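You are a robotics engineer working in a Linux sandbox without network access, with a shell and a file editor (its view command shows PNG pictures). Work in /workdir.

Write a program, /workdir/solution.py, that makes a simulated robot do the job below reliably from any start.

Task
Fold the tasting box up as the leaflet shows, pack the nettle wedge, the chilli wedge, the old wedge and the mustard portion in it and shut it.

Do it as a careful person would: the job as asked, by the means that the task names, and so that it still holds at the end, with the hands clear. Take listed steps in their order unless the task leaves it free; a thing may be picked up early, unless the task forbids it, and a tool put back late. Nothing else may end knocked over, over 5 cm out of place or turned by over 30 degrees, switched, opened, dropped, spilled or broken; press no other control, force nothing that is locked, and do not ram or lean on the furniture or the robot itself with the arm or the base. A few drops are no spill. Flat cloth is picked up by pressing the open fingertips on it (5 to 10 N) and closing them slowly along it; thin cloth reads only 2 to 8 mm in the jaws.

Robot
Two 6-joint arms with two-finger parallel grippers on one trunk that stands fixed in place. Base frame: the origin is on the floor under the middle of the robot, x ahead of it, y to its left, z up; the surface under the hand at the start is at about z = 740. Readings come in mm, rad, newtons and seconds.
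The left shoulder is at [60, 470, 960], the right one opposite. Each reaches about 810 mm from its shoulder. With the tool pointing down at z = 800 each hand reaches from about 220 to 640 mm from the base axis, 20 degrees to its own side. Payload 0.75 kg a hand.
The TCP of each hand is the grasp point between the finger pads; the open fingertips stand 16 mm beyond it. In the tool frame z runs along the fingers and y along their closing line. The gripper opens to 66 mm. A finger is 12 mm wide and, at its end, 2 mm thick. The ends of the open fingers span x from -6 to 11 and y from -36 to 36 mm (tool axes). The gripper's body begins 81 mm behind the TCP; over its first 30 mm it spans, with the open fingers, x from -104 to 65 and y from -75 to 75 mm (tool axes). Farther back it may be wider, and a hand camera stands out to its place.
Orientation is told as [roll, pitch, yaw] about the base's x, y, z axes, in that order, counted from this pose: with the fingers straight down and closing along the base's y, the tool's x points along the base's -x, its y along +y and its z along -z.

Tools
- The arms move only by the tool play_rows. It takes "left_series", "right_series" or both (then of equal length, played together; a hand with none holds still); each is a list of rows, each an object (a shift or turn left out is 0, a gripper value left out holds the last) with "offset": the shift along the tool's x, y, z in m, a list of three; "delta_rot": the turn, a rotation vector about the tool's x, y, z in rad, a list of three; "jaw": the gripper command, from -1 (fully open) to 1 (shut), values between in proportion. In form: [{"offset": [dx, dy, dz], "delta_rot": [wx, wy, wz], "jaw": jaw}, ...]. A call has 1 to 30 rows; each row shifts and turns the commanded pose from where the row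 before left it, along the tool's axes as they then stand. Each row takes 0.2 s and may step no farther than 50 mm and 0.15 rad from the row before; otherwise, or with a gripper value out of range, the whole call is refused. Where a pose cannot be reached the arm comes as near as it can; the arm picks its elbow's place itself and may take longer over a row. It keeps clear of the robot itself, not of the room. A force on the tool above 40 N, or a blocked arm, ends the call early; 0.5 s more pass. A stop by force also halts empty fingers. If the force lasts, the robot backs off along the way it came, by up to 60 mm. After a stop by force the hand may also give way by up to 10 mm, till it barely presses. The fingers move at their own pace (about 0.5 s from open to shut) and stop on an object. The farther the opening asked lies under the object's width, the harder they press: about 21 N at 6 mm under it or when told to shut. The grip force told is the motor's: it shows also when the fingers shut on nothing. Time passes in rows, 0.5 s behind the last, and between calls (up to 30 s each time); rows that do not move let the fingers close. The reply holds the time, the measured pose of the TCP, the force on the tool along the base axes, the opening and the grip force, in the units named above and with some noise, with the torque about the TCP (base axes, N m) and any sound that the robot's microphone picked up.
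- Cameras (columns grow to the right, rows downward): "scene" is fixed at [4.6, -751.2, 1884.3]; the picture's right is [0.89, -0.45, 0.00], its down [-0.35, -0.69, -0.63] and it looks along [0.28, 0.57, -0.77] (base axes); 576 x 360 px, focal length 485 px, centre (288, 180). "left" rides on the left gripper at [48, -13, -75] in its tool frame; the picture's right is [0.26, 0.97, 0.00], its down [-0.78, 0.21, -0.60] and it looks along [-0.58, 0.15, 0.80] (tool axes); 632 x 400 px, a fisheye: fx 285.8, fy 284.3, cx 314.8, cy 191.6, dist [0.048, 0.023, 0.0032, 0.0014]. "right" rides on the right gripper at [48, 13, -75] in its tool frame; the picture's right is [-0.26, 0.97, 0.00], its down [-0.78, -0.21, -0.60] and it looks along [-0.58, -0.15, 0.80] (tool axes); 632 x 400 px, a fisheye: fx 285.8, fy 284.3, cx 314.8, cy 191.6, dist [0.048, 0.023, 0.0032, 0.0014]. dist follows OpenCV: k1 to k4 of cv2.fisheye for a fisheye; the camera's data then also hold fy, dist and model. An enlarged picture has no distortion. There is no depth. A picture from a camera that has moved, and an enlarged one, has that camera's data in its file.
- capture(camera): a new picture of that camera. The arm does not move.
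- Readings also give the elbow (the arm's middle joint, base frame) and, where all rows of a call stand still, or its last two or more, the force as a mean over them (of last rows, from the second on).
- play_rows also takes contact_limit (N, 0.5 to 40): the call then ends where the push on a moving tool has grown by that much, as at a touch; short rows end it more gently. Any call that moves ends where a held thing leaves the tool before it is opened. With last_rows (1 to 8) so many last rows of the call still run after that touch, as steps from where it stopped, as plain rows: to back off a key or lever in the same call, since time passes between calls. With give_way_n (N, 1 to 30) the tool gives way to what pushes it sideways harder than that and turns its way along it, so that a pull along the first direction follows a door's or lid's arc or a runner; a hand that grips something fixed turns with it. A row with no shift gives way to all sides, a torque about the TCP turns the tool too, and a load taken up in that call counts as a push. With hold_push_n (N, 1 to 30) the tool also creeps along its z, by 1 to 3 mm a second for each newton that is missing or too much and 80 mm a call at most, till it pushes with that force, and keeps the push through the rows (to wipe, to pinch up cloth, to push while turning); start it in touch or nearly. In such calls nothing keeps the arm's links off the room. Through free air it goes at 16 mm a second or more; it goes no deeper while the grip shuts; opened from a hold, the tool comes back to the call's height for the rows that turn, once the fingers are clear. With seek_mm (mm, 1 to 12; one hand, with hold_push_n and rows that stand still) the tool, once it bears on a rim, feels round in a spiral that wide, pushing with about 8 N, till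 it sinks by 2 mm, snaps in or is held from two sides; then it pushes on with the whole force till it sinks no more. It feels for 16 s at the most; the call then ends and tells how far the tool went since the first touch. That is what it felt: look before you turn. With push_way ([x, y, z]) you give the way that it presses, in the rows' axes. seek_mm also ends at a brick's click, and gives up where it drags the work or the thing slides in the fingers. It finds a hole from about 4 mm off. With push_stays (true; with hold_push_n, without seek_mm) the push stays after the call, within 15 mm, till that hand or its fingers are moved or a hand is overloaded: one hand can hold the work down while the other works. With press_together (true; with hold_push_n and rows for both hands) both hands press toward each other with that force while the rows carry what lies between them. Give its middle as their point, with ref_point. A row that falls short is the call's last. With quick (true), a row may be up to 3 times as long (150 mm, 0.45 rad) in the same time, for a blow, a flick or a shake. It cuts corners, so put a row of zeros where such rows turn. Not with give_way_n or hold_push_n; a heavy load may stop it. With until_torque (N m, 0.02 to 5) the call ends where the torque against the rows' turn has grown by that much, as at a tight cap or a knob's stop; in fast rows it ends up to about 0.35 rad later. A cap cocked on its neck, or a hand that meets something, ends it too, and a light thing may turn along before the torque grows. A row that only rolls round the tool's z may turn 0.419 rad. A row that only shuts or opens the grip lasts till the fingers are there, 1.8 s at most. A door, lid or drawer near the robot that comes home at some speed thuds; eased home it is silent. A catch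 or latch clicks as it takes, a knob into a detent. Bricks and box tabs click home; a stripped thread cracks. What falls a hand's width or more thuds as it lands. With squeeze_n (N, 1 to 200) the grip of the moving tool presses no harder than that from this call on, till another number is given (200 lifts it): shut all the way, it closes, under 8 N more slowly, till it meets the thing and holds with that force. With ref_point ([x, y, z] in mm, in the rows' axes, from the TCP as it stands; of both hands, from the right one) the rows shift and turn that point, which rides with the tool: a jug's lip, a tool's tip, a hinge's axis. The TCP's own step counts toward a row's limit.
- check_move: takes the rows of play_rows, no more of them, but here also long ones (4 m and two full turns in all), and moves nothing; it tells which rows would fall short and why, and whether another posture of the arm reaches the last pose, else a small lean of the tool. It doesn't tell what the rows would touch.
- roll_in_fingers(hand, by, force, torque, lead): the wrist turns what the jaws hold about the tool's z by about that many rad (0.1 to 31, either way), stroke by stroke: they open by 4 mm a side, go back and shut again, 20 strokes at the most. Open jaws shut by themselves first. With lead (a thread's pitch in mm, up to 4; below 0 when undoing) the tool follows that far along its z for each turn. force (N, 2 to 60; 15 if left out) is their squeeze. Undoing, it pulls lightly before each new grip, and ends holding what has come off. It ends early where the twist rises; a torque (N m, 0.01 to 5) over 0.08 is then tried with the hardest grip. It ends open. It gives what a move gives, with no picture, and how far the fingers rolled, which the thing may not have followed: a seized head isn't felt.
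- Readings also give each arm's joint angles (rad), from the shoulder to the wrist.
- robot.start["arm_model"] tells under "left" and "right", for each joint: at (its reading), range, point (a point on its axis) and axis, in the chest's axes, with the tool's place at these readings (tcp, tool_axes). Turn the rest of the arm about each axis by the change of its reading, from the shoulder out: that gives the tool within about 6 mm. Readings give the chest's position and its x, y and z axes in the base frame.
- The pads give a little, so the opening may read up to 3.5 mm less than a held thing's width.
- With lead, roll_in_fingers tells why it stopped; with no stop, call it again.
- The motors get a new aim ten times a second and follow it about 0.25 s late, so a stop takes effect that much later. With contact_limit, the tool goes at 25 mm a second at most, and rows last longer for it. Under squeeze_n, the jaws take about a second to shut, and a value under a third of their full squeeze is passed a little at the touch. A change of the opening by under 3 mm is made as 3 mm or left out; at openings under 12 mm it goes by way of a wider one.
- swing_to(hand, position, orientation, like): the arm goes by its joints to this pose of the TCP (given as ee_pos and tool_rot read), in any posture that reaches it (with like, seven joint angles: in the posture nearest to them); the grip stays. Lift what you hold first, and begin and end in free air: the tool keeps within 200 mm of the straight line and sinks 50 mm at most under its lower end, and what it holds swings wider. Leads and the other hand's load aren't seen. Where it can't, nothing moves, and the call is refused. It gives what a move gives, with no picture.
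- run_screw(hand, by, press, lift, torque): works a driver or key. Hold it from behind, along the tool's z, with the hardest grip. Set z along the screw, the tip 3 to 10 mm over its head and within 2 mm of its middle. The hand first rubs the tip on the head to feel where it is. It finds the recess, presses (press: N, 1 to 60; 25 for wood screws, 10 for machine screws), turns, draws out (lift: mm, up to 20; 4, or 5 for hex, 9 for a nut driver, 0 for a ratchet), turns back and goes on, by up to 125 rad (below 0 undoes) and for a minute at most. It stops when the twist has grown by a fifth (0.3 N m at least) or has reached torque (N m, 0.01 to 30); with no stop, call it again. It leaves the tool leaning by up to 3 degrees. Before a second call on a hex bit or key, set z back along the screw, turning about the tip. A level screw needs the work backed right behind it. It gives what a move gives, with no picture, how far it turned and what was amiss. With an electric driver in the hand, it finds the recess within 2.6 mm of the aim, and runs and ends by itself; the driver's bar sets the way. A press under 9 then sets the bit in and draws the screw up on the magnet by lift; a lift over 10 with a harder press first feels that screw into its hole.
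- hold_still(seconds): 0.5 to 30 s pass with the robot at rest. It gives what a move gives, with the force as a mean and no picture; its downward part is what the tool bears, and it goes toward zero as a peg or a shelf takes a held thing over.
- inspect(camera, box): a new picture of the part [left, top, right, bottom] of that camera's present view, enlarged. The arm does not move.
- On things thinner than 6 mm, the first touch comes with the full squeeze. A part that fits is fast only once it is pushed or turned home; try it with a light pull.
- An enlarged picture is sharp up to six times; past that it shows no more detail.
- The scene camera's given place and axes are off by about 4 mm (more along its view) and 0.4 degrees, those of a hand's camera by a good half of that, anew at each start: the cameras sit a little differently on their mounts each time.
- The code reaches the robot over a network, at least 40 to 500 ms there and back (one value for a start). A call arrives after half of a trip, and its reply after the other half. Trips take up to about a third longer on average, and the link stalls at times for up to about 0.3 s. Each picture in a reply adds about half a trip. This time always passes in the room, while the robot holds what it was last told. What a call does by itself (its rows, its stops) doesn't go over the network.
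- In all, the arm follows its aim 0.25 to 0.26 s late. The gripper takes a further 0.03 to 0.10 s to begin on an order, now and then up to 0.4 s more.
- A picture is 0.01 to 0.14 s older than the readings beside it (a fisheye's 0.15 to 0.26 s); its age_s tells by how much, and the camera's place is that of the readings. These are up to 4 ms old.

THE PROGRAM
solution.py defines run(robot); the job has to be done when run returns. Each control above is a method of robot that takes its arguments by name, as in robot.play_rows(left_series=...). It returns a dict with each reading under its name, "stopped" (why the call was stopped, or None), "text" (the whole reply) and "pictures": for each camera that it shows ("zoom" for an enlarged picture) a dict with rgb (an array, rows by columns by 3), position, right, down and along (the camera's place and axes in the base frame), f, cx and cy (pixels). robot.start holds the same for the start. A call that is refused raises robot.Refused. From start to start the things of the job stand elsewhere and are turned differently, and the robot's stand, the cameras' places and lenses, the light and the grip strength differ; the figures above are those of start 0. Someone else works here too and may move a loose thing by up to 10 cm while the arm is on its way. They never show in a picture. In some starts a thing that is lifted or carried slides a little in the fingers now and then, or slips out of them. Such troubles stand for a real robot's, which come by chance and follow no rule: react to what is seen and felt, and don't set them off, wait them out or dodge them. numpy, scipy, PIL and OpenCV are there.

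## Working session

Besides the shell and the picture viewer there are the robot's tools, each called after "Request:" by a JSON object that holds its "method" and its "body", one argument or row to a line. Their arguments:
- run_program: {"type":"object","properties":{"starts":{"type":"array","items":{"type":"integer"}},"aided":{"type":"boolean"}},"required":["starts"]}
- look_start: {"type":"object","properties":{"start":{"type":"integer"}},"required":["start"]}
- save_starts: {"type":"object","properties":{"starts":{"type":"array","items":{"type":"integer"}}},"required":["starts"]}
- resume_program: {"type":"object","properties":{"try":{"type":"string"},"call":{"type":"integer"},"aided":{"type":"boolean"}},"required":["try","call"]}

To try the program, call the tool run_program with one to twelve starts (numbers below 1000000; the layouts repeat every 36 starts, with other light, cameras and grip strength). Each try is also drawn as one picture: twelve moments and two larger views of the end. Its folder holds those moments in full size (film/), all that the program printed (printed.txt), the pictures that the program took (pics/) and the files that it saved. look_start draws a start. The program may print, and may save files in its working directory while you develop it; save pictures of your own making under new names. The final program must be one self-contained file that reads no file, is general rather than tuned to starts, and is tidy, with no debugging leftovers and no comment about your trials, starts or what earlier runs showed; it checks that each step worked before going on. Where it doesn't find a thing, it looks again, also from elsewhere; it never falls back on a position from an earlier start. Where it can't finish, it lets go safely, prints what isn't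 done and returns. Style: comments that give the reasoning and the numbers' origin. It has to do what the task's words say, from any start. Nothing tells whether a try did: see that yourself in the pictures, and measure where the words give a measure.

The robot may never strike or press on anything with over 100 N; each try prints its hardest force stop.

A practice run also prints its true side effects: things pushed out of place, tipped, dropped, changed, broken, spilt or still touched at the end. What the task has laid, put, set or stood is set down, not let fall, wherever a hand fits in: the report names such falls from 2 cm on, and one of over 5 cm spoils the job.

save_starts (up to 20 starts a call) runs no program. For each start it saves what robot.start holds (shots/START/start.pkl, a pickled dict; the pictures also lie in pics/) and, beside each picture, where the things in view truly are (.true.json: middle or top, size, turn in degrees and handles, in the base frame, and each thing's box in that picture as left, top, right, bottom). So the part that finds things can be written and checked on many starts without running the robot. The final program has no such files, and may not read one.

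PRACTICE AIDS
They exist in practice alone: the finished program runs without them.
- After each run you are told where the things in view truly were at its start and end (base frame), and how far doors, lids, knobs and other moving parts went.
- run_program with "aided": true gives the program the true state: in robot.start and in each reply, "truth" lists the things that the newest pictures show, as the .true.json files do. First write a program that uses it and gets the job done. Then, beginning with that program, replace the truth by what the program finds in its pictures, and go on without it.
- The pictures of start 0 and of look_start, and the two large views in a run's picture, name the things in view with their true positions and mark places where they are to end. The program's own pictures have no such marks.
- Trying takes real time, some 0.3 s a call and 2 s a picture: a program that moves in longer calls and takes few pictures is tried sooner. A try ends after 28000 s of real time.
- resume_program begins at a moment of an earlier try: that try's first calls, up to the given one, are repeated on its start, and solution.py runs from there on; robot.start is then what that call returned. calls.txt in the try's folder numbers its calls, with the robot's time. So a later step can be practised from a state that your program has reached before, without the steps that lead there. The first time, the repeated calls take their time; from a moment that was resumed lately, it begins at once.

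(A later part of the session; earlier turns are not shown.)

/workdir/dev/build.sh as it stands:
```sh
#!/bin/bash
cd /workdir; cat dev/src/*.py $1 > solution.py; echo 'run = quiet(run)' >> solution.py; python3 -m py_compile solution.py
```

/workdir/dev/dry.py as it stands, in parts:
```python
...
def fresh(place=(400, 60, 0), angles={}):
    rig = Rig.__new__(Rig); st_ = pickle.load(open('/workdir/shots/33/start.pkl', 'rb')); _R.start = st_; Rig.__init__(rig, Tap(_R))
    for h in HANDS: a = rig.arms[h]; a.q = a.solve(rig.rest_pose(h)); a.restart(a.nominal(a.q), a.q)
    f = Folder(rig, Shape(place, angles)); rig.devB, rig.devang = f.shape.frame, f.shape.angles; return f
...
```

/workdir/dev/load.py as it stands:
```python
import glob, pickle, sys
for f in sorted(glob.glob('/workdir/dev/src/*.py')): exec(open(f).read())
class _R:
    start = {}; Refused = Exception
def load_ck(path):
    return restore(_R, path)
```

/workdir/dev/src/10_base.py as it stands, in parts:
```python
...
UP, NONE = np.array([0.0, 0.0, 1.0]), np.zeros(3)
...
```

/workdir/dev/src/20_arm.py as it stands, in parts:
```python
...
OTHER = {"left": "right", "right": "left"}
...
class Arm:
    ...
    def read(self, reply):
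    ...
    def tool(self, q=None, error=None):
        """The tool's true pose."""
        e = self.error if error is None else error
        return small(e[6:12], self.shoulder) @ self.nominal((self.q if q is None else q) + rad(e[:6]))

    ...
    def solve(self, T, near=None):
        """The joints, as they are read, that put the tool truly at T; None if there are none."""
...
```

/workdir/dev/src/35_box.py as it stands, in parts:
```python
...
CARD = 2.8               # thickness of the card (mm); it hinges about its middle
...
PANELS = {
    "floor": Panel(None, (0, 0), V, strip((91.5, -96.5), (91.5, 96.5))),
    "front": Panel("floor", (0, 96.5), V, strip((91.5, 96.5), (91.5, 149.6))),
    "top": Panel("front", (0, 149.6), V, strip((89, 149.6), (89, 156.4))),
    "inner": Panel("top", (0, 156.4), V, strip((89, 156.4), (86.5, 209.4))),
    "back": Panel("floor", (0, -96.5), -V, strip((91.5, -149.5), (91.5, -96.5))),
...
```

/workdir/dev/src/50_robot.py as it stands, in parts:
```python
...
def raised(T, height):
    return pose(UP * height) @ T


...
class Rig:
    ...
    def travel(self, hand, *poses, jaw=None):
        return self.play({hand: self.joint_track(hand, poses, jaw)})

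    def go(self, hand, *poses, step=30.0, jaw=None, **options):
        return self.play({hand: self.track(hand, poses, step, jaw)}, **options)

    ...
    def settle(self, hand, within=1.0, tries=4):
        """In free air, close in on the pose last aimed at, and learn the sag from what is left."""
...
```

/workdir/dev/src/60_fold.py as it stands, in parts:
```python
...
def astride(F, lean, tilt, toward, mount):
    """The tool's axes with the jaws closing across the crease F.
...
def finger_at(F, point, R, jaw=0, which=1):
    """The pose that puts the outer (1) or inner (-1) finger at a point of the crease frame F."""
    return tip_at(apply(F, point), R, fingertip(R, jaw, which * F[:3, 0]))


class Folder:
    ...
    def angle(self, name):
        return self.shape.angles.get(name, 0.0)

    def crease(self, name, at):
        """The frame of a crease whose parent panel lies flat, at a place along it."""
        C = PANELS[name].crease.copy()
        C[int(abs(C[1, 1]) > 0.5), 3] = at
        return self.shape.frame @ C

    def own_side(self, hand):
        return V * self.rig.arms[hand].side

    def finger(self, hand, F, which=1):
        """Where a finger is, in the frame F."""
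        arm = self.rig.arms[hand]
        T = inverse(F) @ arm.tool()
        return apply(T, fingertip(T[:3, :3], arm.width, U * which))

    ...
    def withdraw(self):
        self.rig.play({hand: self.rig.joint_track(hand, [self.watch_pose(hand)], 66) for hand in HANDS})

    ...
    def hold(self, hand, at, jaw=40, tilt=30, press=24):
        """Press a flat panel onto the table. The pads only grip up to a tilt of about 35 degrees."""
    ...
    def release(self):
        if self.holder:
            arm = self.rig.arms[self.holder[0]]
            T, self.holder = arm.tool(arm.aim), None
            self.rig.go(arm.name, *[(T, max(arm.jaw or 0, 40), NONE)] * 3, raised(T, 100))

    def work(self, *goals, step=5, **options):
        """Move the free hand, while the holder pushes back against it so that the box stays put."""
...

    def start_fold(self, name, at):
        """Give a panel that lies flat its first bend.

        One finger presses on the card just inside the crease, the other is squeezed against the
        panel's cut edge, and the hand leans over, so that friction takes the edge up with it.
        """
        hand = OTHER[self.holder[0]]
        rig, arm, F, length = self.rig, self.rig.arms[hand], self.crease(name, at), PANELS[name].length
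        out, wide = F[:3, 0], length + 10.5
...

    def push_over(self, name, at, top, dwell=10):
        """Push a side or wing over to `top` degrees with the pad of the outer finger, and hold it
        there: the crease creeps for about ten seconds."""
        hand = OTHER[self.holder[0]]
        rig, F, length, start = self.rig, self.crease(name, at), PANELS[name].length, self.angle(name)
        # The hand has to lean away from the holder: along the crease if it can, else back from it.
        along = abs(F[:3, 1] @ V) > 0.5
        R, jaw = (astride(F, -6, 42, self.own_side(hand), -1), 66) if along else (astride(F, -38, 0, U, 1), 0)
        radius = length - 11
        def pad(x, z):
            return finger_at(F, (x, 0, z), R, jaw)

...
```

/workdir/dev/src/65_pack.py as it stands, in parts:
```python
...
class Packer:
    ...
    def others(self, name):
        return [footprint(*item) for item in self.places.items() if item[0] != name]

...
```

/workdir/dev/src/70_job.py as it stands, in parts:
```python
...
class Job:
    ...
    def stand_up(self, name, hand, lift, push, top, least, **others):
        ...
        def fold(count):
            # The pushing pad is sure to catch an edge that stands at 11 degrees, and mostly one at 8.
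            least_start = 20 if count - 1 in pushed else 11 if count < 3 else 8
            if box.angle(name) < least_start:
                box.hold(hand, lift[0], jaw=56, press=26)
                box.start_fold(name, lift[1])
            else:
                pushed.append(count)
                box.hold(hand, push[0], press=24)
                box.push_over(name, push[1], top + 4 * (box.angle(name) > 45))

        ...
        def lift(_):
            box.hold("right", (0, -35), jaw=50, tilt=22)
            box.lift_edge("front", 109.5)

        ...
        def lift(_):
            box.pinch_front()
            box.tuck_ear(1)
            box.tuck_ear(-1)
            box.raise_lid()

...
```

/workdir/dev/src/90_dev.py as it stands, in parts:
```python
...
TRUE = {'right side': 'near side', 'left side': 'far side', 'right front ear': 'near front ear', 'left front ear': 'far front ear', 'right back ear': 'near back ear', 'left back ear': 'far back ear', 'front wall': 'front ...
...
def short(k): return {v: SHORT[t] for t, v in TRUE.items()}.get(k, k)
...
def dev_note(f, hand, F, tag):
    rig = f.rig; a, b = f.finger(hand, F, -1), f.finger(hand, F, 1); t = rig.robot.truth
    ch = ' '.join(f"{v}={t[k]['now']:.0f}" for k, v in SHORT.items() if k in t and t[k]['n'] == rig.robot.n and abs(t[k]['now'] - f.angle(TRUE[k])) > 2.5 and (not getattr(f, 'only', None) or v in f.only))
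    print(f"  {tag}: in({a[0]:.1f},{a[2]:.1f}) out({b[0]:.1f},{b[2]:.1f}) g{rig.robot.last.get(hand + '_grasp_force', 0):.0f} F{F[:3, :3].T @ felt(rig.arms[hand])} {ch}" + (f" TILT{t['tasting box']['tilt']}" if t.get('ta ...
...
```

```bash
cd /workdir; python3 - <<'EOF'
p='dev/src/60_fold.py'
s=open(p).read()
i=s.index('    def start_fold(self, name, at):'); j=s.index('    def push_over(')
new='''    def start_fold(self, name, at, press, inward):
        """Give a panel that lies flat its first bend.

        One finger presses on the card just inside the crease, the other is squeezed against the
        panel's cut edge, and the hand leans over, so that friction takes the edge up with it.
        A harder squeeze would make the inner finger slide, so the arm adds an `inward` push.
        """
        hand = OTHER[self.holder[0]]
        rig, arm, F, length = self.rig, self.rig.arms[hand], self.crease(name, at), PANELS[name].length
        out, wide = F[:3, 0], length + 10.5
        # The jaws are never told to shut, so that they do not snap if the edge slips off the pad.
        tight = length - 12
        toward = self.own_side(hand) if abs(out[0]) > 0.5 else U
        feel, push = -4 * UP - 5 * out, -press * UP - inward * out

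        def outer(x, z, lean=-4):
            return finger_at(F, (x, 0, z), astride(F, lean, 0, toward, 1), wide, 1)

        def inner(lean):
            return finger_at(F, (edge - wide, 0, CARD), astride(F, lean, 0, toward, 1), wide, -1)

        above = outer(length - 15, 80, 0)
        rig.travel(hand, above, jaw=wide)
        rig.go(hand, outer(length + 5, 25), outer(length + 5, 6), step=20)
        rig.settle(hand, 0.8)
        # The crease resists most just before it yields, at 15 degrees, and the pad only holds against
        # that if it reaches under the edge. A short bend first leaves the edge half a millimetre up.
        for top in (8, 30) if self.angle(name) < 6 else (30,):
            # The edge is only 2.8 mm high, so the outer finger feels for it along the table.
            self.work((outer(length + 5, 1), wide, NONE), (outer(length + 4, 0), wide, -4 * UP),
                      *[(outer(length, 0), wide, feel)] * 3)
            edge = self.finger(hand, F)[0]
            dev_note(self, hand, F, f'edge {dev_true(rig, name)}')
            self.work((outer(edge, 0, -3), wide, feel), *[(inner(-2), wide, feel - 4 * UP)] * 2)
            self.work(*[(inner(-2), tight, feel - 4 * UP)] * 6, squeeze_n=5)
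            self.work((inner(-0.5), tight, -12 * UP - 4 * out), (inner(0), tight, push))
            leans = [lean for lean in np.linspace(0, top, top // 3 + 1) if arm.solve(inner(lean + 1), arm.aim) is not None]
            self.work(*[(inner(lean), tight, push) for lean in [0] + leans], step=8, squeeze_n=12)
            dev_note(self, hand, F, f'top {leans[-1]:.0f} {dev_true(rig, name)}')
            self.work(*[(inner(leans[-1] * share), tight, push) for share in (0.7, 0.4)], step=8)
            T, opened = arm.tool(), min(arm.width + 8, 66)
            self.work(*[(T, opened, -16 * UP)] * 3, (T, opened, NONE), (raised(T, top), opened, NONE),
                      step=15, squeeze_n=200)
        rig.go(hand, above)

'''
open(p,'w').write(s[:i]+new+s[j:])
p='dev/src/70_job.py'
s=open(p).read()
s=s.replace('''                box.start_fold(name, lift[1])
''','''                # The joints' friction falsifies the forces by some newtons, so each try takes others.
                box.start_fold(name, lift[1], *((24, 9), (22, 12), (24, 4))[count % 3])
''')
open(p,'w').write(s)
open('dev/src/90_dev.py','a').write('''def dev_true(rig, name):
    t = rig.robot.truth.get({v: k for k, v in TRUE.items()}[name])
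    return f"{short(name)}[{t['now']}{'' if t['n'] == rig.robot.n else '?'}]" if t else short(name)
''')
EOF
cat dev/final.py; cat dev/exp/whole.py; cat dev/src/65_pack.py
```

```text
"""python3 dev/final.py : writes the tidy solution.py (no development hooks) and checks it"""
import glob, re, ast, builtins
src = ''.join(open(f).read() for f in sorted(glob.glob('/workdir/dev/src/*.py')) if not f.endswith('90_dev.py'))
lines = [l for l in src.split('\n') if not re.match(r'\s*(log|dev_seen|dev_note|dev_item|dev_lid|snap|checkpoint)\(', l)]
src = '\n'.join(lines)
tree = ast.parse(src)
for h in ast.walk(tree):
    if isinstance(h, ast.ExceptHandler) and h.name and not any(isinstance(n, ast.Name) and n.id == h.name for b in h.body for n in ast.walk(b)):
        lines[h.lineno - 1] = lines[h.lineno - 1].replace(f' as {h.name}', '')
src = '\n'.join(lines); tree = ast.parse(src)
open('/workdir/solution.py', 'w').write(src)
loads = {n.id for n in ast.walk(tree) if isinstance(n, ast.Name) and isinstance(n.ctx, ast.Load)}
attrs = {n.attr for n in ast.walk(tree) if isinstance(n, ast.Attribute) and isinstance(n.ctx, ast.Load)}
stores = {n.id for n in ast.walk(tree) if isinstance(n, ast.Name) and isinstance(n.ctx, ast.Store)}
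defs = {n.name for n in ast.walk(tree) if isinstance(n, (ast.FunctionDef, ast.ClassDef))}
args = {n.arg for n in ast.walk(tree) if isinstance(n, ast.arg)} | {h.name for h in ast.walk(tree) if isinstance(h, ast.ExceptHandler)}
imps = {a.asname or a.name for n in ast.walk(tree) if isinstance(n, (ast.Import, ast.ImportFrom)) for a in n.names}
print('undefined', loads - stores - defs - args - imps - set(dir(builtins)))
print('unused defs', {d for d in defs if d not in loads | attrs and d not in ('__init__', 'run')}, 'unused names', stores - loads - attrs - {'_'}, imps - loads)
print('unused attrs', {n.attr for n in ast.walk(tree) if isinstance(n, ast.Attribute) and isinstance(n.ctx, ast.Store)} - attrs)
for f in ast.walk(tree):
    if isinstance(f, ast.FunctionDef):
        L = {n.id for n in ast.walk(f) if isinstance(n, ast.Name) and isinstance(n.ctx, ast.Load)}
        S = {n.id for n in ast.walk(f) if isinstance(n, ast.Name) and isinstance(n.ctx, ast.Store)} | {a.arg for a in f.args.args}
        if S - L - {'_', 'self'}: print(' ', f.name, f.lineno, S - L - {'_', 'self'})
print(len(lines), 'lines; longest', max(map(len, lines)), [i + 1 for i, l in enumerate(lines) if len(l) > 125])
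_run = run
Rig.watch = False
def run(robot):
    tap = Tap(robot)
    try: _run(tap)
    finally:
        class R: robot = tap
        r = tap.capture(camera='scene'); print('END', r.get('time_s'), tap.n, tr(R))


# ---------------------------------------------------------------------------------------------
# Packing
# ---------------------------------------------------------------------------------------------

# The wedges lie on the tray's diagonals, their points 6 mm from the middle: that leaves room for
# the fingers on both sides of each, and 7 mm for the lid's wings along the walls.
SLOTS = {name: vec(60 * np.cos(rad(angle)), 60 * np.sin(rad(angle)), rad(angle))
         for name, angle in zip(PORTIONS, (45, 135, -45, -135))}
# A portion that slipped out over a wall would tumble. So each is first set down on the flat lid,
# and then goes in low and lengthwise, through the gap of 62 mm between the back ears.
ENTRIES = {name: rad(90) * np.sign(slot[1]) for name, slot in SLOTS.items()}
LOW, IN_GAP = 35, 46     # its foot's height: just above the others, and where the ears' corners are cut off
UPRIGHT_REACH = 570      # from the shoulder, seen from above, for a hand that points straight down
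MOUNT = (-118, 0, -95)   # the outer, lower edge of the camera's mount, in the tool frame
SQUEEZE = 4.5            # N; soft food dents from 7 N on, and the first touch overshoots a little


def outlines(shape, standing=False):
    """The panels as they are seen from above: all, or only those that stand up."""
    corners = [apply(move, np.vstack([PANELS[name].corners + UP * z for z in (0, CARD)]))
               for name, move in shape.moves().items()]
    return [X for X in corners if not standing or X[:, 2].max() > TABLE + 10]


def clearance(X, others):
    """How far, seen from above, the hull of some points lies from the hulls of others."""
    def hull(X):
        corners = cv2.convexHull(X[:, :2].astype(np.float32))[:, 0]
        return corners, unit((np.roll(corners, -1, 0) - corners)[:, ::-1] * (1, -1))

    def apart(A, B):
        return ((B[0] @ A[1].T).min(0) - (A[0] * A[1]).sum(1)).max()

    mine = hull(np.asarray(X))
    return min((max(apart(mine, other), apart(other, mine)) for other in map(hull, others)), default=np.inf)


def fingers(T, opening, length):
    """The two fingers, from their ends up by some length; they flare by 14 and 20 degrees."""
    return [apply(T, [(x + np.sign(x) * 0.25 * up, side * (opening / 2 + y * (2 + 0.35 * up)), 16 - up)
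                      for x in (-4, 10) for y in (0, 1) for up in (0, length)]) for side in (1, -1)]


def mount_room(T):
    """How well the camera mount keeps off the robot's platform, and off the leaflet behind the box."""
    x, y, _ = apply(T, MOUNT)
    return min(x - 180, np.hypot(x - 750, y) - 250, 150) - 10 * T[0, 0]


def hand_for(place):
    """The hand on a place's side. The middle belongs to the left one, which fills the tray."""
    return HANDS[int(place[1] < -40)]


class Packer:
    """Finds the portions, and carries them aside or into the box."""

    def __init__(self, folder):
        self.folder, self.rig = folder, folder.rig
        self.places = {}            # where each portion was last seen or put
        self.views = []             # the last survey of the table

    def ground(self, place):
        return TABLE + CARD * (clearance(footprint("", place), outlines(self.folder.shape)) < 0)

    def others(self, name):
        return [footprint(*item) for item in self.places.items() if item[0] != name]

    def fits(self, name, T, opening):
        """Whether the fingers keep clear of the walls, and of the other portions, which are lower."""
        return all(clearance(X, things) > 0
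                   for things, length in ((outlines(self.folder.shape, True), 41), (self.others(name), 20))
                   for X in fingers(T, opening, length))

    def survey(self):
        """Look over the whole table; gives all that may be a portion, the surest first."""
        rig, self.views, found = self.rig, [], []
        for x, z, lean in ((300, 1060, 18), (330, 1120, 0), (330, 1120, -16), (330, 1120, -32)):
            rig.play({hand: rig.joint_track(hand, [tip_at((x, 380 * arm.side, z), hand_axes((lean, 0)))], 66)
                      for hand, arm in rig.arms.items()})
            self.views += rig.look(*HANDS)
        rig.rest()
        self.views.append(rig.overview())
        for view in self.views:
            found += portions_in(view, (500, 0), (300, 650))
            found += portions_in(view, apply(self.folder.shape.frame, -120 * V)[:2], (130, 250), TABLE + CARD)
        return sorted(found, key=lambda match: -match[0])

    def glance(self, hand, name, place, span):
        """How well a hand's camera shows a portion near a place, and where."""
        view, = self.rig.look(hand)
        found = portions_in(view, place[:2], span, self.ground(place))
        log('   look', name, place[:2], [(round(float(s), 2), n[:3], np.round(p * (1, 1, 57.3)).tolist()) for s, n, p in found])
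        return next(((score, seen) for score, kind, seen in found if kind == name), (0, None))

    def look_at(self, name, place):
        """Look for a portion from close by, twice if it is not where it was; True if it is found."""
        for _ in range(2):
            hand = hand_for(place)
            arm, point = self.rig.arms[hand], vec(*place[:2], TABLE + 110)
            out = unit((point - arm.shoulder) * (1, 1, 0))
            R = about_z(np.arctan2(out[1], out[0])) @ hand_axes((-12, 0))
            poses = [tip_at(point - back * out, R) for back in range(50, 200, 10)]
            self.rig.make_way(hand)
            self.rig.travel(hand, next((T for T in poses if arm.solve(T) is not None), poses[-1]), jaw=66)
            score, seen = self.glance(hand, name, place, 125)
            if seen is None:
                return False
            if score > 0.45 and np.linalg.norm((seen - place)[:2]) < 40:
                self.places[name] = seen
                return True
            place = seen
        return False

    def locate(self, name):
        """Where a portion is right now."""
        if name in self.places and self.look_at(name, self.places[name]):
            return self.places[name]
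        for _ in range(2):
            tried = []
            for _, kind, place in self.survey():
                if kind == name and len(tried) < 4 and all(np.linalg.norm((place - p)[:2]) > 40 for p in tried):
                    tried.append(place)
                    if self.look_at(name, place):
                        return self.places[name]
        raise Trouble(f"the {name} is not to be found")

    def grips(self, name, place, tilt):
        """The poses within reach that grip a portion 7 mm above its foot, and the openings that
        there is room for, the roomiest first. The hand leans toward its shoulder by up to `tilt`."""
        arm, wedge, grips = self.rig.arms[hand_for(place)], "wedge" in name, []
        out = unit((place - arm.shoulder) * (1, 1, 0))
        for flip in [0, 180] if wedge else range(0, 360, 30):
            R = about_z(place[2] + rad(flip))
            # Lifted between jaws that slope by over 8 degrees, a portion may twist out of them.
            # Leaning by over 50, the hand's camera would meet the table.
            R = R @ turn(rad(np.clip(tilt * np.cross(out, UP) @ R, (-8, -50, 0), (8, 50, 0)))) @ TOOL_DOWN
            height = max(7, 3 + np.abs(R[2]) @ (7, 33, 0)) + self.ground(place) - TABLE
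            # The pads meet a wedge with their edges, so their middles lie 8 mm short of its centre of mass.
            T = tip_at(apply(flat(*place), (-8 * wedge, 0, height)), R)
            if apply(T, MOUNT)[2] < TABLE + 55 or any(arm.solve(raised(T, up)) is None for up in (-5, 85)):
                continue
            openings = [width for width in ((66, 56, 48, 44) if wedge else (66, 60)) if self.fits(name, T, width)]
            if openings:
                grips.append((mount_room(T) + openings[0], T, openings[0]))
        return [grip[1:] for grip in sorted(grips, key=lambda grip: -grip[0])]

    def stations(self, name, goal):
        """The places that a portion has to pass on its way to a goal, each with a height."""
        shape, place = self.folder.shape, self.places[name]
        (_, v, yaw), end = shape.local(place), shape.local(goal)
        if np.abs(end[:2]).max() < 90:
            along = ENTRIES[name] if "wedge" in name else yaw
            way = [((0, at, along), height) for at, height in ((-165, LOW), (-140, IN_GAP), (-48, IN_GAP)) if at > v]
        elif np.abs(end[0]) < 90 and end[1] < -125 < v:
            # Round the far side: it turns where its point clears the wall, and goes on lengthwise.
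            way = [(at, LOW) for at in ((160, v, yaw), (160, v, end[2]), (142, -125, end[2]), (90, -165, end[2]))]
        else:
            # The hand draws back from the leaflet before it turns.
            way = [(shape.local((min(place[0], 500), *place[1:])), LOW)]
        return [(place, LOW), *[(shape.on_table(at), height) for at, height in way], (goal, LOW)]

    def route(self, name, grip, goal):
        """The hand's poses that take a portion to a goal; None if it cannot, or would graze a wall."""
        place, walls = self.places[name], outlines(self.folder.shape, True)
        arm, hold = self.rig.arms[hand_for(place)], inverse(flat(*place)) @ raised(grip, TABLE - self.ground(place))
        stations = [np.r_[at, height] for at, height in self.stations(name, goal)]

        def carried(station):
            return raised(flat(*station[:3]), station[3]) @ hold

        drop = carried(np.r_[goal, self.ground(goal) - TABLE])
        joints = [arm.solve(T) for T in (*map(carried, stations), raised(drop, -5), raised(drop, 80))]
        if any(q is None for q in joints):
            return None
        way = stations[:1]
        for station, change in zip(stations[1:], np.diff(joints, axis=0)):
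            # It turns the way that the wrist can.
            roll = change[0] - change[5]
            station[2] = way[-1][2] + roll + (station[2] - way[-1][2] - roll + np.pi) % (2 * np.pi) - np.pi
            count = int(np.linalg.norm((station - way[-1]) * (1, 1, 100, 1)) / 22) + 2
            way += list(np.linspace(way[-1], station, count)[1:])
        room = [clearance(footprint(name, station[:3]), walls) for station in way]
        if min(room) < min(0, room[0]) - 2 or any(arm.solve(carried(station)) is None for station in way):
            return None
        return [*map(carried, way), drop]

    def way_for(self, name, goals, tilts):
        """A grip and its opening, one of the goals and the route there; or None."""
        for tilt in tilts:
            for goal, (grip, opening) in product(goals, self.grips(name, self.places[name], tilt)):
                route = self.route(name, grip, goal)
                if route and self.fits(name, route[-1], width_of(name) + 12):
                    return grip, opening, goal, route
        return None

    def take(self, hand, name, grip, opening):
        """Grip a portion, after a last look from just above it; False if it is not there any more."""
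        rig, place = self.rig, self.places[name]
        rig.travel(hand, raised(grip, 85), jaw=66)
        rig.go(hand, raised(grip, 55), step=20)
        rig.settle(hand)
        _, seen = self.glance(hand, name, place, 25)
        if (seen is None or np.linalg.norm((seen - place)[:2]) > 7
                or "wedge" in name and np.cos(seen[2] - place[2]) < 0.99):
            return False
        rig.go(hand, raised(grip, 26), jaw=opening, step=15)
        rig.settle(hand)
        rig.go(hand, grip, step=10)
        rig.go(hand, *[(grip, 0, NONE)] * 10, squeeze_n=SQUEEZE)
        log(f'   grip {rig.arms[hand].width} g{rig.robot.last[hand + "_grasp_force"]}', dev_item(rig, name, hand))
        return abs(rig.arms[hand].width - width_of(name)) < 9

    def carry(self, name, grip, opening, goal, route):
        """Pick a portion up and set it down; False if it was missed or slipped out."""
        rig, hand = self.rig, hand_for(self.places[name])
        arm, (*way, drop), done = rig.arms[hand], route, False
        if self.take(hand, name, grip, opening):
            try:
                # It settles between the pads as it leaves the ground, and so light a grip follows slowly.
                rig.go(hand, *[raised(grip, up) for up in range(1, 11)], *way, step=25, carrying=True)
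                log(f'   carried {arm.width}', dev_item(rig, name, hand))
                rig.settle(hand)
                rig.go(hand, raised(drop, 6), *[raised(drop, -1)] * 2, step=6, carrying=True)
                done = arm.width > width_of(name) - 14
            except Trouble as why:
                log('   lost', why, arm.width)
                # A portion that is still in the jaws is taken back, not let fall.
                if arm.width > width_of(name) - 14:
                    here = np.argmin([gap(T, arm.tool())[0] for T in way])
                    with suppress(Stopped):
                        rig.go(hand, *way[:here][::-1], raised(grip, 6), grip, grip, step=15, carrying=True)
            self.places[name] = goal if done else arm.tip() * (1, 1, 0)
        T, wide = arm.tool(arm.aim), width_of(name) + 12 if done else min(opening, arm.width + 12)
        rig.go(hand, *[(T, wide, NONE)] * 5, (raised(T, TABLE + 115 - T[2, 3]), wide, NONE), step=15, squeeze_n=200)
        log('   put', dev_item(rig, name, hand))
        return done

    def drag(self, name):
        """Pull a portion that lies far out 90 mm toward the arm, with whatever grip reaches it:
        it stays on the table, so it does not matter if it turns. False if no grip does."""
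        rig, place = self.rig, self.places[name]
        hand = hand_for(place)
        shift = 90 * unit((rig.arms[hand].shoulder - place) * (1, 1, 0))
        # The open jaws still fit round a wedge if they are off along it by 18 mm, and by 24 degrees.
        offs = product((0, 18, -18), rad([0, 12, -12, 24, -24])) if "wedge" in name else [(0, 0)]
        grips = [grip for along, skew in offs for tilt in range(40, 91, 5)
                 for grip in self.grips(name, place + along * flat(*place)[:3, 0] + (0, 0, skew), tilt)]
        if not grips or clearance(footprint(name, place + shift), self.others(name)) < 10:
            return False
        self.take(hand, name, *grips[0])
        if rig.arms[hand].width < 60:
            T = pose(shift) @ grips[0][0]
            rig.go(hand, T, step=8)
            rig.go(hand, *[(T, 66, NONE)] * 5, raised(T, 90), step=15, squeeze_n=200)
            self.places[name] = place + shift
        log('   dragged', dev_item(rig, name, hand))
        return True

    def shove(self, name):
        """Push a portion with the shut fingers: out of a place where the open ones find no
        room beside it, or toward the arm if it lies too far out. False if there is no way to."""
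        rig, place = self.rig, self.places[name]
        obstacles = outlines(self.folder.shape, True) + self.others(name)
        hand, pushes = hand_for(place), []
        arm = rig.arms[hand]
        out = unit((place - arm.shoulder) * (1, 1, 0))
        # Pushed square on a face, in line with its centre of mass, it goes straight.
        faces = ((0, 29), (108.6, 17), (-108.6, 17)) if "wedge" in name else [(a, 26) for a in range(0, 360, 30)]
        for (angle, radius), roll, length in product(faces, (90, -90), (45, 25)):
            face = raised(flat(*place[:2], place[2] + rad(angle)), self.ground(place) - TABLE)
            shift = -length * face[:3, 0]
            for tilt in range(0, 45, 4):
                R = turn(np.cross(out, UP) * rad(tilt)) @ face[:3, :3] @ hand_axes(roll=roll)
                # The fingers reach 12 mm down its side; as they flare and lean, they meet its top edge first.
                touch = radius + 2 + 12 * max(0, np.tan(rad(20) + np.arcsin(R[:, 2] @ face[:3, 0])))
                start, end = (tip_at(apply(face, (x, 0, HIGH - 12)), R) for x in (touch + 9, touch - length))
                if all(arm.solve(raised(T, up)) is not None for T in (start, end) for up in (0, 90)):
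                    room = min(clearance(footprint(name, place) + shift, obstacles), 40)
                    if self.fits(name, start, 0) and room > -4:
                        too_far = max(np.linalg.norm((place + shift - arm.shoulder)[:2]) - UPRIGHT_REACH, 0)
                        pushes.append((room - too_far + mount_room(start) / 20 + length / 4, start, end, shift))
                    break
        if not pushes:
            return False
        _, start, end, shift = max(pushes, key=lambda push: push[0])
        rig.travel(hand, raised(start, 90), jaw=0)
        rig.go(hand, raised(start, 25), step=20)
        rig.settle(hand)
        rig.go(hand, start, end, between(end, start, 0.25), step=6)
        rig.go(hand, raised(between(end, start, 0.25), 90))
        self.places[name] = place + shift
        log('   shoved', dev_item(rig, name, hand))
        return True

    def bare(self, place, radius):
        """Whether the last survey showed table all round a place, or else a portion."""
        points = apply(flat(*place), ring(rad(np.arange(0, 360, 15)), radius, 0))
        seen = np.any([view.sample(view.green, view.project(points)) > 0.65 for view in self.views], 0)
        known = np.any([np.linalg.norm(points[:, :2] - p[:2], axis=1) < 65 for p in self.places.values()], 0)
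        return (seen | known).mean() > 0.85

    def set_aside(self, name, taken):
        """Move a portion to the nearest place within easy reach that is clear of some outlines."""
        place = self.places[name]
        arm = self.rig.arms[hand_for(place)]
        others = [p for other, p in self.places.items() if other != name]
        spots = [vec(x, y * arm.side, yaw) for x in range(350, 571, 20) for y in range(370, 481, 20) for yaw in (0, np.pi)]
        spots = [spot for spot in spots if all(np.linalg.norm((spot - p)[:2]) > 115 for p in others)
                 and self.bare(spot, 55) and clearance(footprint(name, spot), taken) > 33]
        spots.sort(key=lambda spot: np.linalg.norm((spot - place)[:2]) - 30 * np.cos(spot[2] - place[2]))
        way = self.way_for(name, spots[:24], range(0, 41, 4))
        if way:
            self.carry(name, *way)
        elif not (np.linalg.norm((place - arm.shoulder)[:2]) > UPRIGHT_REACH and self.drag(name) or self.shove(name)):
            raise Trouble(f"the {name} cannot be got at")

    def clear(self, taken):
        """Take the portions out of the outlines that the box and the hands are going to need."""
        if not self.views:
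            self.places = {name: place for _, name, place in self.survey()[::-1]}
        for name in PORTIONS:
            for _ in range(6):
                if clearance(footprint(name, self.locate(name)), taken) > 22:
                    break
                self.set_aside(name, taken)
            else:
                raise Trouble(f"the {name} is still in the way")
        self.rig.rest()

    def slots(self, name):
        """The free places in the tray: the portion's own slot, the others', and then the nearest."""
        shape, others = self.folder.shape, self.others(name)
        yaws = rad(np.arange(0, 360, 45)) if "wedge" in name else [0]
        anywhere = sorted(map(np.array, product(range(-52, 53, 13), range(-52, 53, 13), yaws)),
                          key=lambda slot: np.linalg.norm((slot - SLOTS[name])[:2]))
        slots = [shape.on_table(slot) for slot in [SLOTS[name], *SLOTS.values(), *anywhere]
                 if np.abs(footprint(name, slot)[:, :2]).max() < 80]
        if "wedge" not in name:
            slots = [np.r_[slot[:2], self.places[name][2]] for slot in slots]
        return [slot for slot in slots if clearance(footprint(name, slot), others) > 3][:30]

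    def is_packed(self, name):
        """Whether a portion lies inside the tray, and clear of where the wings come down (85.6 mm)."""
        return np.abs(footprint(name, self.folder.shape.local(self.places[name]))[:, :2]).max() < 84

    def pack(self, name):
        """A portion that has slipped out, even inside the tray, is picked up again if it can be:
        where it fell, it may be in the others' way."""
        set_down = False
        for count in range(12):
            self.folder.see()
            shape = self.folder.shape
            u, v, yaw = shape.local(self.locate(name))
            if (set_down or count > 8) and self.is_packed(name):
                return
            inside = abs(u) < 92 and abs(v) < 125
            if inside or (abs(u) < 30 and v < 0 and (np.cos(yaw - ENTRIES[name]) > 0.8 or "wedge" not in name)):
                way = self.way_for(name, self.slots(name), [0])
                set_down = bool(way) and self.carry(name, *way)
                if way or inside and self.shove(name):
                    continue
                if self.is_packed(name):
                    return
                if inside:
                    break
            turns = [ENTRIES[name]] if "wedge" in name else yaw + rad([0, 60, -60])
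            on_lid = [shape.on_table((0, at, angle)) for at in (-190, -215) for angle in turns]
            way = self.way_for(name, on_lid, range(0, 17, 4))
            if way:
                self.carry(name, *way)
            else:
                self.set_aside(name, outlines(shape))
        raise Trouble(f"the {name} would not go into the box")
```

```bash
cd /workdir; cat > /tmp/e.py <<'EOF'
def run(robot):
    f = fresh(); f.rig.watch = True
    for name in ('far side', 'near side'):
        f.withdraw(); f.hold('right', (0, -15), jaw=56, press=26); f.start_fold(name, 70, 24, 9); f.release()
    print('calls', f.rig.robot.n)
EOF
python3 dev/dry.py /tmp/e.py; dev/build.sh dev/exp/whole.py
```

```text
   !! call 18 {'l.cam-r.cam': 10, 'r.cam-l.cam': 9}
   !! call 19 {'l.cam-r.cam': 10, 'r.cam-l.cam': 10}
   !! call 40 {'l.cam-r.cam': 10, 'r.cam-l.cam': 9}
   !! call 41 {'l.cam-r.cam': 10, 'r.cam-l.cam': 10}
calls 44
left [ -58.  -11.   44.  -22.   34. -164.] [-16.  63. 118.  39.  79.  59.]
right [ 17. -10.  66.   1.  39. -45.] [ 50.  54. 117.  31.  73. 127.]
```

Request:
{"method": "run_program", "body": {
  "starts": [91,95,84,101,102,103,104,105,106,107,108,109],
  "aided": true
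}}

```text
start 91: the program ran to its end; ended at 2214 s after 1091 calls; force stops 0; side effects: none; picture: runs/114_start91/film.png
truly, at the start (base frame, mm): tasting box middle [412.0, -79.0, 741.0], turned -177.0 degrees; nettle wedge middle [682.0, 226.0, 752.0], turned -159.0 degrees; tasting box inside top [412.0, -81.0, 743.0], turned -177.0 degrees; chilli wedge middle [482.0, 326.0, 752.0], turned -71.0 degrees; old wedge middle [643.0, -499.0, 752.0], turned 60.0 degrees; mustard portion middle [409.0, -524.0, 752.0], turned 114.0 degrees; tasting box right back ear middle [301.0, -208.0, 741.0], turned to 0.0 degrees (shut 90.0, open 0.0); tasting box back wall middle [419.0, -202.0, 741.0], turned to -0.0 degrees (shut 90.0, open 0.0); tasting box inner wall middle [401.0, 103.0, 741.0], turned to -0.0 degrees (shut 90.0, open 0.0); tasting box wall top middle [403.0, 74.0, 741.0], turned to -0.0 degrees (shut 90.0, open 0.0); tasting box right front ear middle [287.0, 36.0, 741.0], turned to -0.0 degrees (shut 90.0, open 0.0); tasting box front wall middle [405.0, 44.0, 741.0], turned to -0.0 degrees (shut 90.0, open 0.0); tasting box right side middle [294.0, -86.0, 741.0], turned to -0.0 degrees (shut 90.0, open 0.0); tasting box right lid wing middle [319.0, -330.0, 741.0], turned to 0.0 degrees (shut 90.0, open 0.0); tasting box lid middle [426.0, -320.0, 741.0], turned to 0.0 degrees (shut 90.0, open 0.0); tasting box left back ear middle [537.0, -194.0, 741.0], turned to 0.0 degrees (shut 90.0, open 0.0)
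truly, at the end (base frame, mm): tasting box middle [388.0, 8.0, 741.0], turned -179.0 degrees; tasting box inside top [388.0, 6.0, 743.0], turned -179.0 degrees; mustard portion middle [348.0, -38.0, 755.0], turned 114.0 degrees; tasting box wall top middle [386.0, 101.0, 795.0], turned to 85.6 degrees (shut 90.0, open 0.0); tasting box right front ear middle [324.0, 100.0, 768.0], turned to 89.6 degrees (shut 90.0, open 0.0); tasting box front wall middle [386.0, 105.0, 768.0], turned to 89.5 degrees (shut 90.0, open 0.0); tasting box inner wall middle [386.0, 97.0, 769.0], turned to 93.6 degrees (shut 90.0, open 0.0); tasting box lid flap middle [386.0, 93.0, 768.0], turned to 86.3 degrees (shut 90.0, open 0.0); tasting box right back ear middle [327.0, -87.0, 768.0], turned to 89.5 degrees (shut 90.0, open 0.0); tasting box back wall middle [389.0, -90.0, 768.0], turned to 87.7 degrees (shut 90.0, open 0.0); tasting box left back ear middle [451.0, -85.0, 768.0], turned to 89.5 degrees (shut 90.0, open 0.0); tasting box lid middle [388.0, 1.0, 792.0], turned to 93.6 degrees (shut 90.0, open 0.0); tasting box right side middle [296.0, 6.0, 768.0], turned to 89.6 degrees (shut 90.0, open 0.0); tasting box right lid wing middle [301.0, 2.0, 771.0], turned to 92.2 degrees (shut 90.0, open 0.0)
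truly, parts that move: tasting box right back ear turns from 90 (shut) to 0 (open) degrees: 0 at the start, -48.7 to 157.9 on the way, 89.5 at the end; tasting box back wall turns from 90 (shut) to 0 (open) degrees: -0 at the start, -0.7 to 90.6 on the way, 87.7 at the end; tasting box inner wall turns from 90 (shut) to 0 (open) degrees: -0 at the start, -1.6 to 109.9 on the way, 93.6 at the end; tasting box wall top turns from 90 (shut) to 0 (open) degrees: -0 at the start, -0.1 to 98.1 on the way, 85.6 at the end; tasting box right front ear turns from 90 (shut) to 0 (open) degrees: -0 at the start, -48.7 to 152.4 on the way, 89.6 at the end; tasting box front wall turns from 90 (shut) to 0 (open) degrees: -0 at the start, -0 to 90.5 on the way, 89.5 at the end; tasting box right side turns from 90 (shut) to 0 (open) degrees: -0 at the start, -0 to 152 on the way, 89.6 at the end; tasting box right lid wing turns from 90 (shut) to 0 (open) degrees: 0 at the start, -0.1 to 157.1 on the way, 92.2 at the end
CHECKPOINT shut call 1089
The box is folded, packed and shut.
END None 1091 box [388.0, 8.0, 741.0] 1 t0 nS=90 fS=90? nFE=90 fFE=90? nBE=90 fBE=90 FW=90 WT=86 IW=94 BW=88 LID=94 nW=92 fW=92? FL=86

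start 95: the program ran to its end; ended at 271 s after 160 calls; force stops 0; side effects: none; picture: runs/114_start95/film.png
truly, at the start (base frame, mm): tasting box middle [357.0, 64.0, 741.0], turned -169.0 degrees; nettle wedge middle [540.0, 306.0, 752.0], turned -150.0 degrees; tasting box inside top [357.0, 63.0, 743.0], turned -169.0 degrees; chilli wedge middle [485.0, 514.0, 752.0], turned 5.0 degrees; old wedge middle [548.0, -404.0, 752.0], turned -163.0 degrees; mustard portion middle [634.0, -253.0, 752.0], turned -159.0 degrees; tasting box back wall middle [381.0, -56.0, 741.0], turned to -0.0 degrees (shut 90.0, open 0.0); tasting box right back ear middle [265.0, -79.0, 741.0], turned to 0.0 degrees (shut 90.0, open 0.0); tasting box lid middle [404.0, -172.0, 741.0], turned to 0.0 degrees (shut 90.0, open 0.0); tasting box right lid wing middle [298.0, -197.0, 741.0], turned to 0.0 degrees (shut 90.0, open 0.0); tasting box wall top middle [327.0, 215.0, 741.0], turned to -0.0 degrees (shut 90.0, open 0.0); tasting box front wall middle [333.0, 185.0, 741.0], turned to -0.0 degrees (shut 90.0, open 0.0); tasting box inner wall middle [322.0, 244.0, 741.0], turned to -0.0 degrees (shut 90.0, open 0.0); tasting box left front ear middle [449.0, 208.0, 741.0], turned to -0.0 degrees (shut 90.0, open 0.0); tasting box right side middle [241.0, 42.0, 741.0], turned to 0.0 degrees (shut 90.0, open 0.0); tasting box left back ear middle [496.0, -33.0, 741.0], turned to 0.0 degrees (shut 90.0, open 0.0)
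truly, at the end (base frame, mm): tasting box middle [398.0, 57.0, 742.0], turned -179.0 degrees; nettle wedge middle [540.0, 306.0, 752.0], turned -150.0 degrees; tasting box inside top [398.0, 55.0, 743.0], turned -179.0 degrees; chilli wedge middle [485.0, 514.0, 752.0], turned 5.0 degrees; old wedge middle [548.0, -404.0, 752.0], turned -163.0 degrees; mustard portion middle [634.0, -253.0, 752.0], turned -159.0 degrees; tasting box lid flap middle [406.0, -298.0, 742.0], turned to 0.0 degrees (shut 90.0, open 0.0); tasting box inner wall middle [393.0, 239.0, 742.0], turned to 0.0 degrees (shut 90.0, open 0.0); tasting box wall top middle [394.0, 210.0, 742.0], turned to 0.1 degrees (shut 90.0, open 0.0); tasting box right lid wing middle [296.0, -191.0, 742.0], turned to 0.0 degrees (shut 90.0, open 0.0); tasting box front wall middle [395.0, 180.0, 742.0], turned to 0.0 degrees (shut 90.0, open 0.0); tasting box right front ear middle [277.0, 176.0, 742.0], turned to 0.0 degrees (shut 90.0, open 0.0); tasting box lid middle [404.0, -184.0, 741.0], turned to 0.0 degrees (shut 90.0, open 0.0); tasting box left front ear middle [513.0, 182.0, 742.0], turned to 0.0 degrees (shut 90.0, open 0.0); tasting box left lid wing middle [511.0, -185.0, 742.0], turned to 0.0 degrees (shut 90.0, open 0.0); ring weight middle [515.0, -682.0, 750.0], turned -90.0 degrees
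truly, parts that move: tasting box back wall turns from 90 (shut) to 0 (open) degrees: -0 at the start, -0 to -0 on the way, -0 at the end; tasting box right back ear turns from 90 (shut) to 0 (open) degrees: 0 at the start, 0 to 0 on the way, 0 at the end; tasting box lid turns from 90 (shut) to 0 (open) degrees: 0 at the start, 0 to 0 on the way, 0 at the end; tasting box right lid wing turns from 90 (shut) to 0 (open) degrees: 0 at the start, 0 to 0 on the way, 0 at the end; tasting box wall top turns from 90 (shut) to 0 (open) degrees: -0 at the start, -0 to 0.1 on the way, 0.1 at the end; tasting box front wall turns from 90 (shut) to 0 (open) degrees: -0 at the start, -0 to -0 on the way, 0 at the end; tasting box inner wall turns from 90 (shut) to 0 (open) degrees: -0 at the start, -0 to -0 on the way, 0 at the end; tasting box left front ear turns from 90 (shut) to 0 (open) degrees: -0 at the start, -0 to -0 on the way, 0 at the end
END None 160 box [398.0, 57.0, 742.0] 1 t0

start 84: the program ran to its end; ended at 1859 s after 900 calls; force stops 0; side effects: none; picture: runs/114_start84/film.png
truly, at the start (base frame, mm): tasting box middle [476.0, 30.0, 741.0], turned -176.0 degrees; nettle wedge middle [631.0, 374.0, 752.0], turned 144.0 degrees; tasting box inside top [476.0, 28.0, 743.0], turned -176.0 degrees; chilli wedge middle [477.0, 384.0, 752.0], turned 13.0 degrees; old wedge middle [637.0, -422.0, 752.0], turned 125.0 degrees; mustard portion middle [459.0, -405.0, 752.0], turned -174.0 degrees; tasting box right front ear middle [349.0, 143.0, 741.0], turned to -0.0 degrees (shut 90.0, open 0.0); tasting box right side middle [358.0, 21.0, 741.0], turned to 0.0 degrees (shut 90.0, open 0.0); tasting box right back ear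 middle [367.0, -101.0, 741.0], turned to 0.0 degrees (shut 90.0, open 0.0); tasting box front wall middle [466.0, 153.0, 741.0], turned to -0.0 degrees (shut 90.0, open 0.0); tasting box wall top middle [464.0, 182.0, 741.0], turned to -0.0 degrees (shut 90.0, open 0.0); tasting box inner wall middle [462.0, 212.0, 741.0], turned to -0.0 degrees (shut 90.0, open 0.0); tasting box right lid wing middle [386.0, -222.0, 741.0], turned to 0.0 degrees (shut 90.0, open 0.0); tasting box back wall middle [485.0, -93.0, 741.0], turned to -0.0 degrees (shut 90.0, open 0.0); tasting box lid middle [494.0, -211.0, 741.0], turned to 0.0 degrees (shut 90.0, open 0.0); tasting box left front ear middle [584.0, 161.0, 741.0], turned to -0.0 degrees (shut 90.0, open 0.0)
truly, at the end (base frame, mm): tasting box middle [396.0, 3.0, 741.0], turned -179.0 degrees; tasting box inside top [396.0, 2.0, 743.0], turned -179.0 degrees; old wedge middle [360.0, -32.0, 755.0], turned -137.0 degrees; mustard portion middle [414.0, -36.0, 755.0], turned -174.0 degrees; tasting box wall top middle [394.0, 97.0, 795.0], turned to 89.3 degrees (shut 90.0, open 0.0); tasting box front wall middle [394.0, 100.0, 768.0], turned to 89.5 degrees (shut 90.0, open 0.0); tasting box right front ear middle [332.0, 96.0, 768.0], turned to 89.6 degrees (shut 90.0, open 0.0); tasting box inner wall middle [394.0, 93.0, 768.0], turned to 89.9 degrees (shut 90.0, open 0.0); tasting box lid flap middle [394.0, 89.0, 770.0], turned to 87.4 degrees (shut 90.0, open 0.0); tasting box right back ear middle [336.0, -90.0, 768.0], turned to 91.4 degrees (shut 90.0, open 0.0); tasting box back wall middle [398.0, -94.0, 768.0], turned to 88.1 degrees (shut 90.0, open 0.0); tasting box left back ear middle [460.0, -86.0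, 768.0], turned to 94.0 degrees (shut 90.0, open 0.0); tasting box lid middle [396.0, -3.0, 794.0], turned to 92.5 degrees (shut 90.0, open 0.0); tasting box right side middle [305.0, 2.0, 768.0], turned to 90.4 degrees (shut 90.0, open 0.0); tasting box right lid wing middle [310.0, -2.0, 773.0], turned to 91.4 degrees (shut 90.0, open 0.0)
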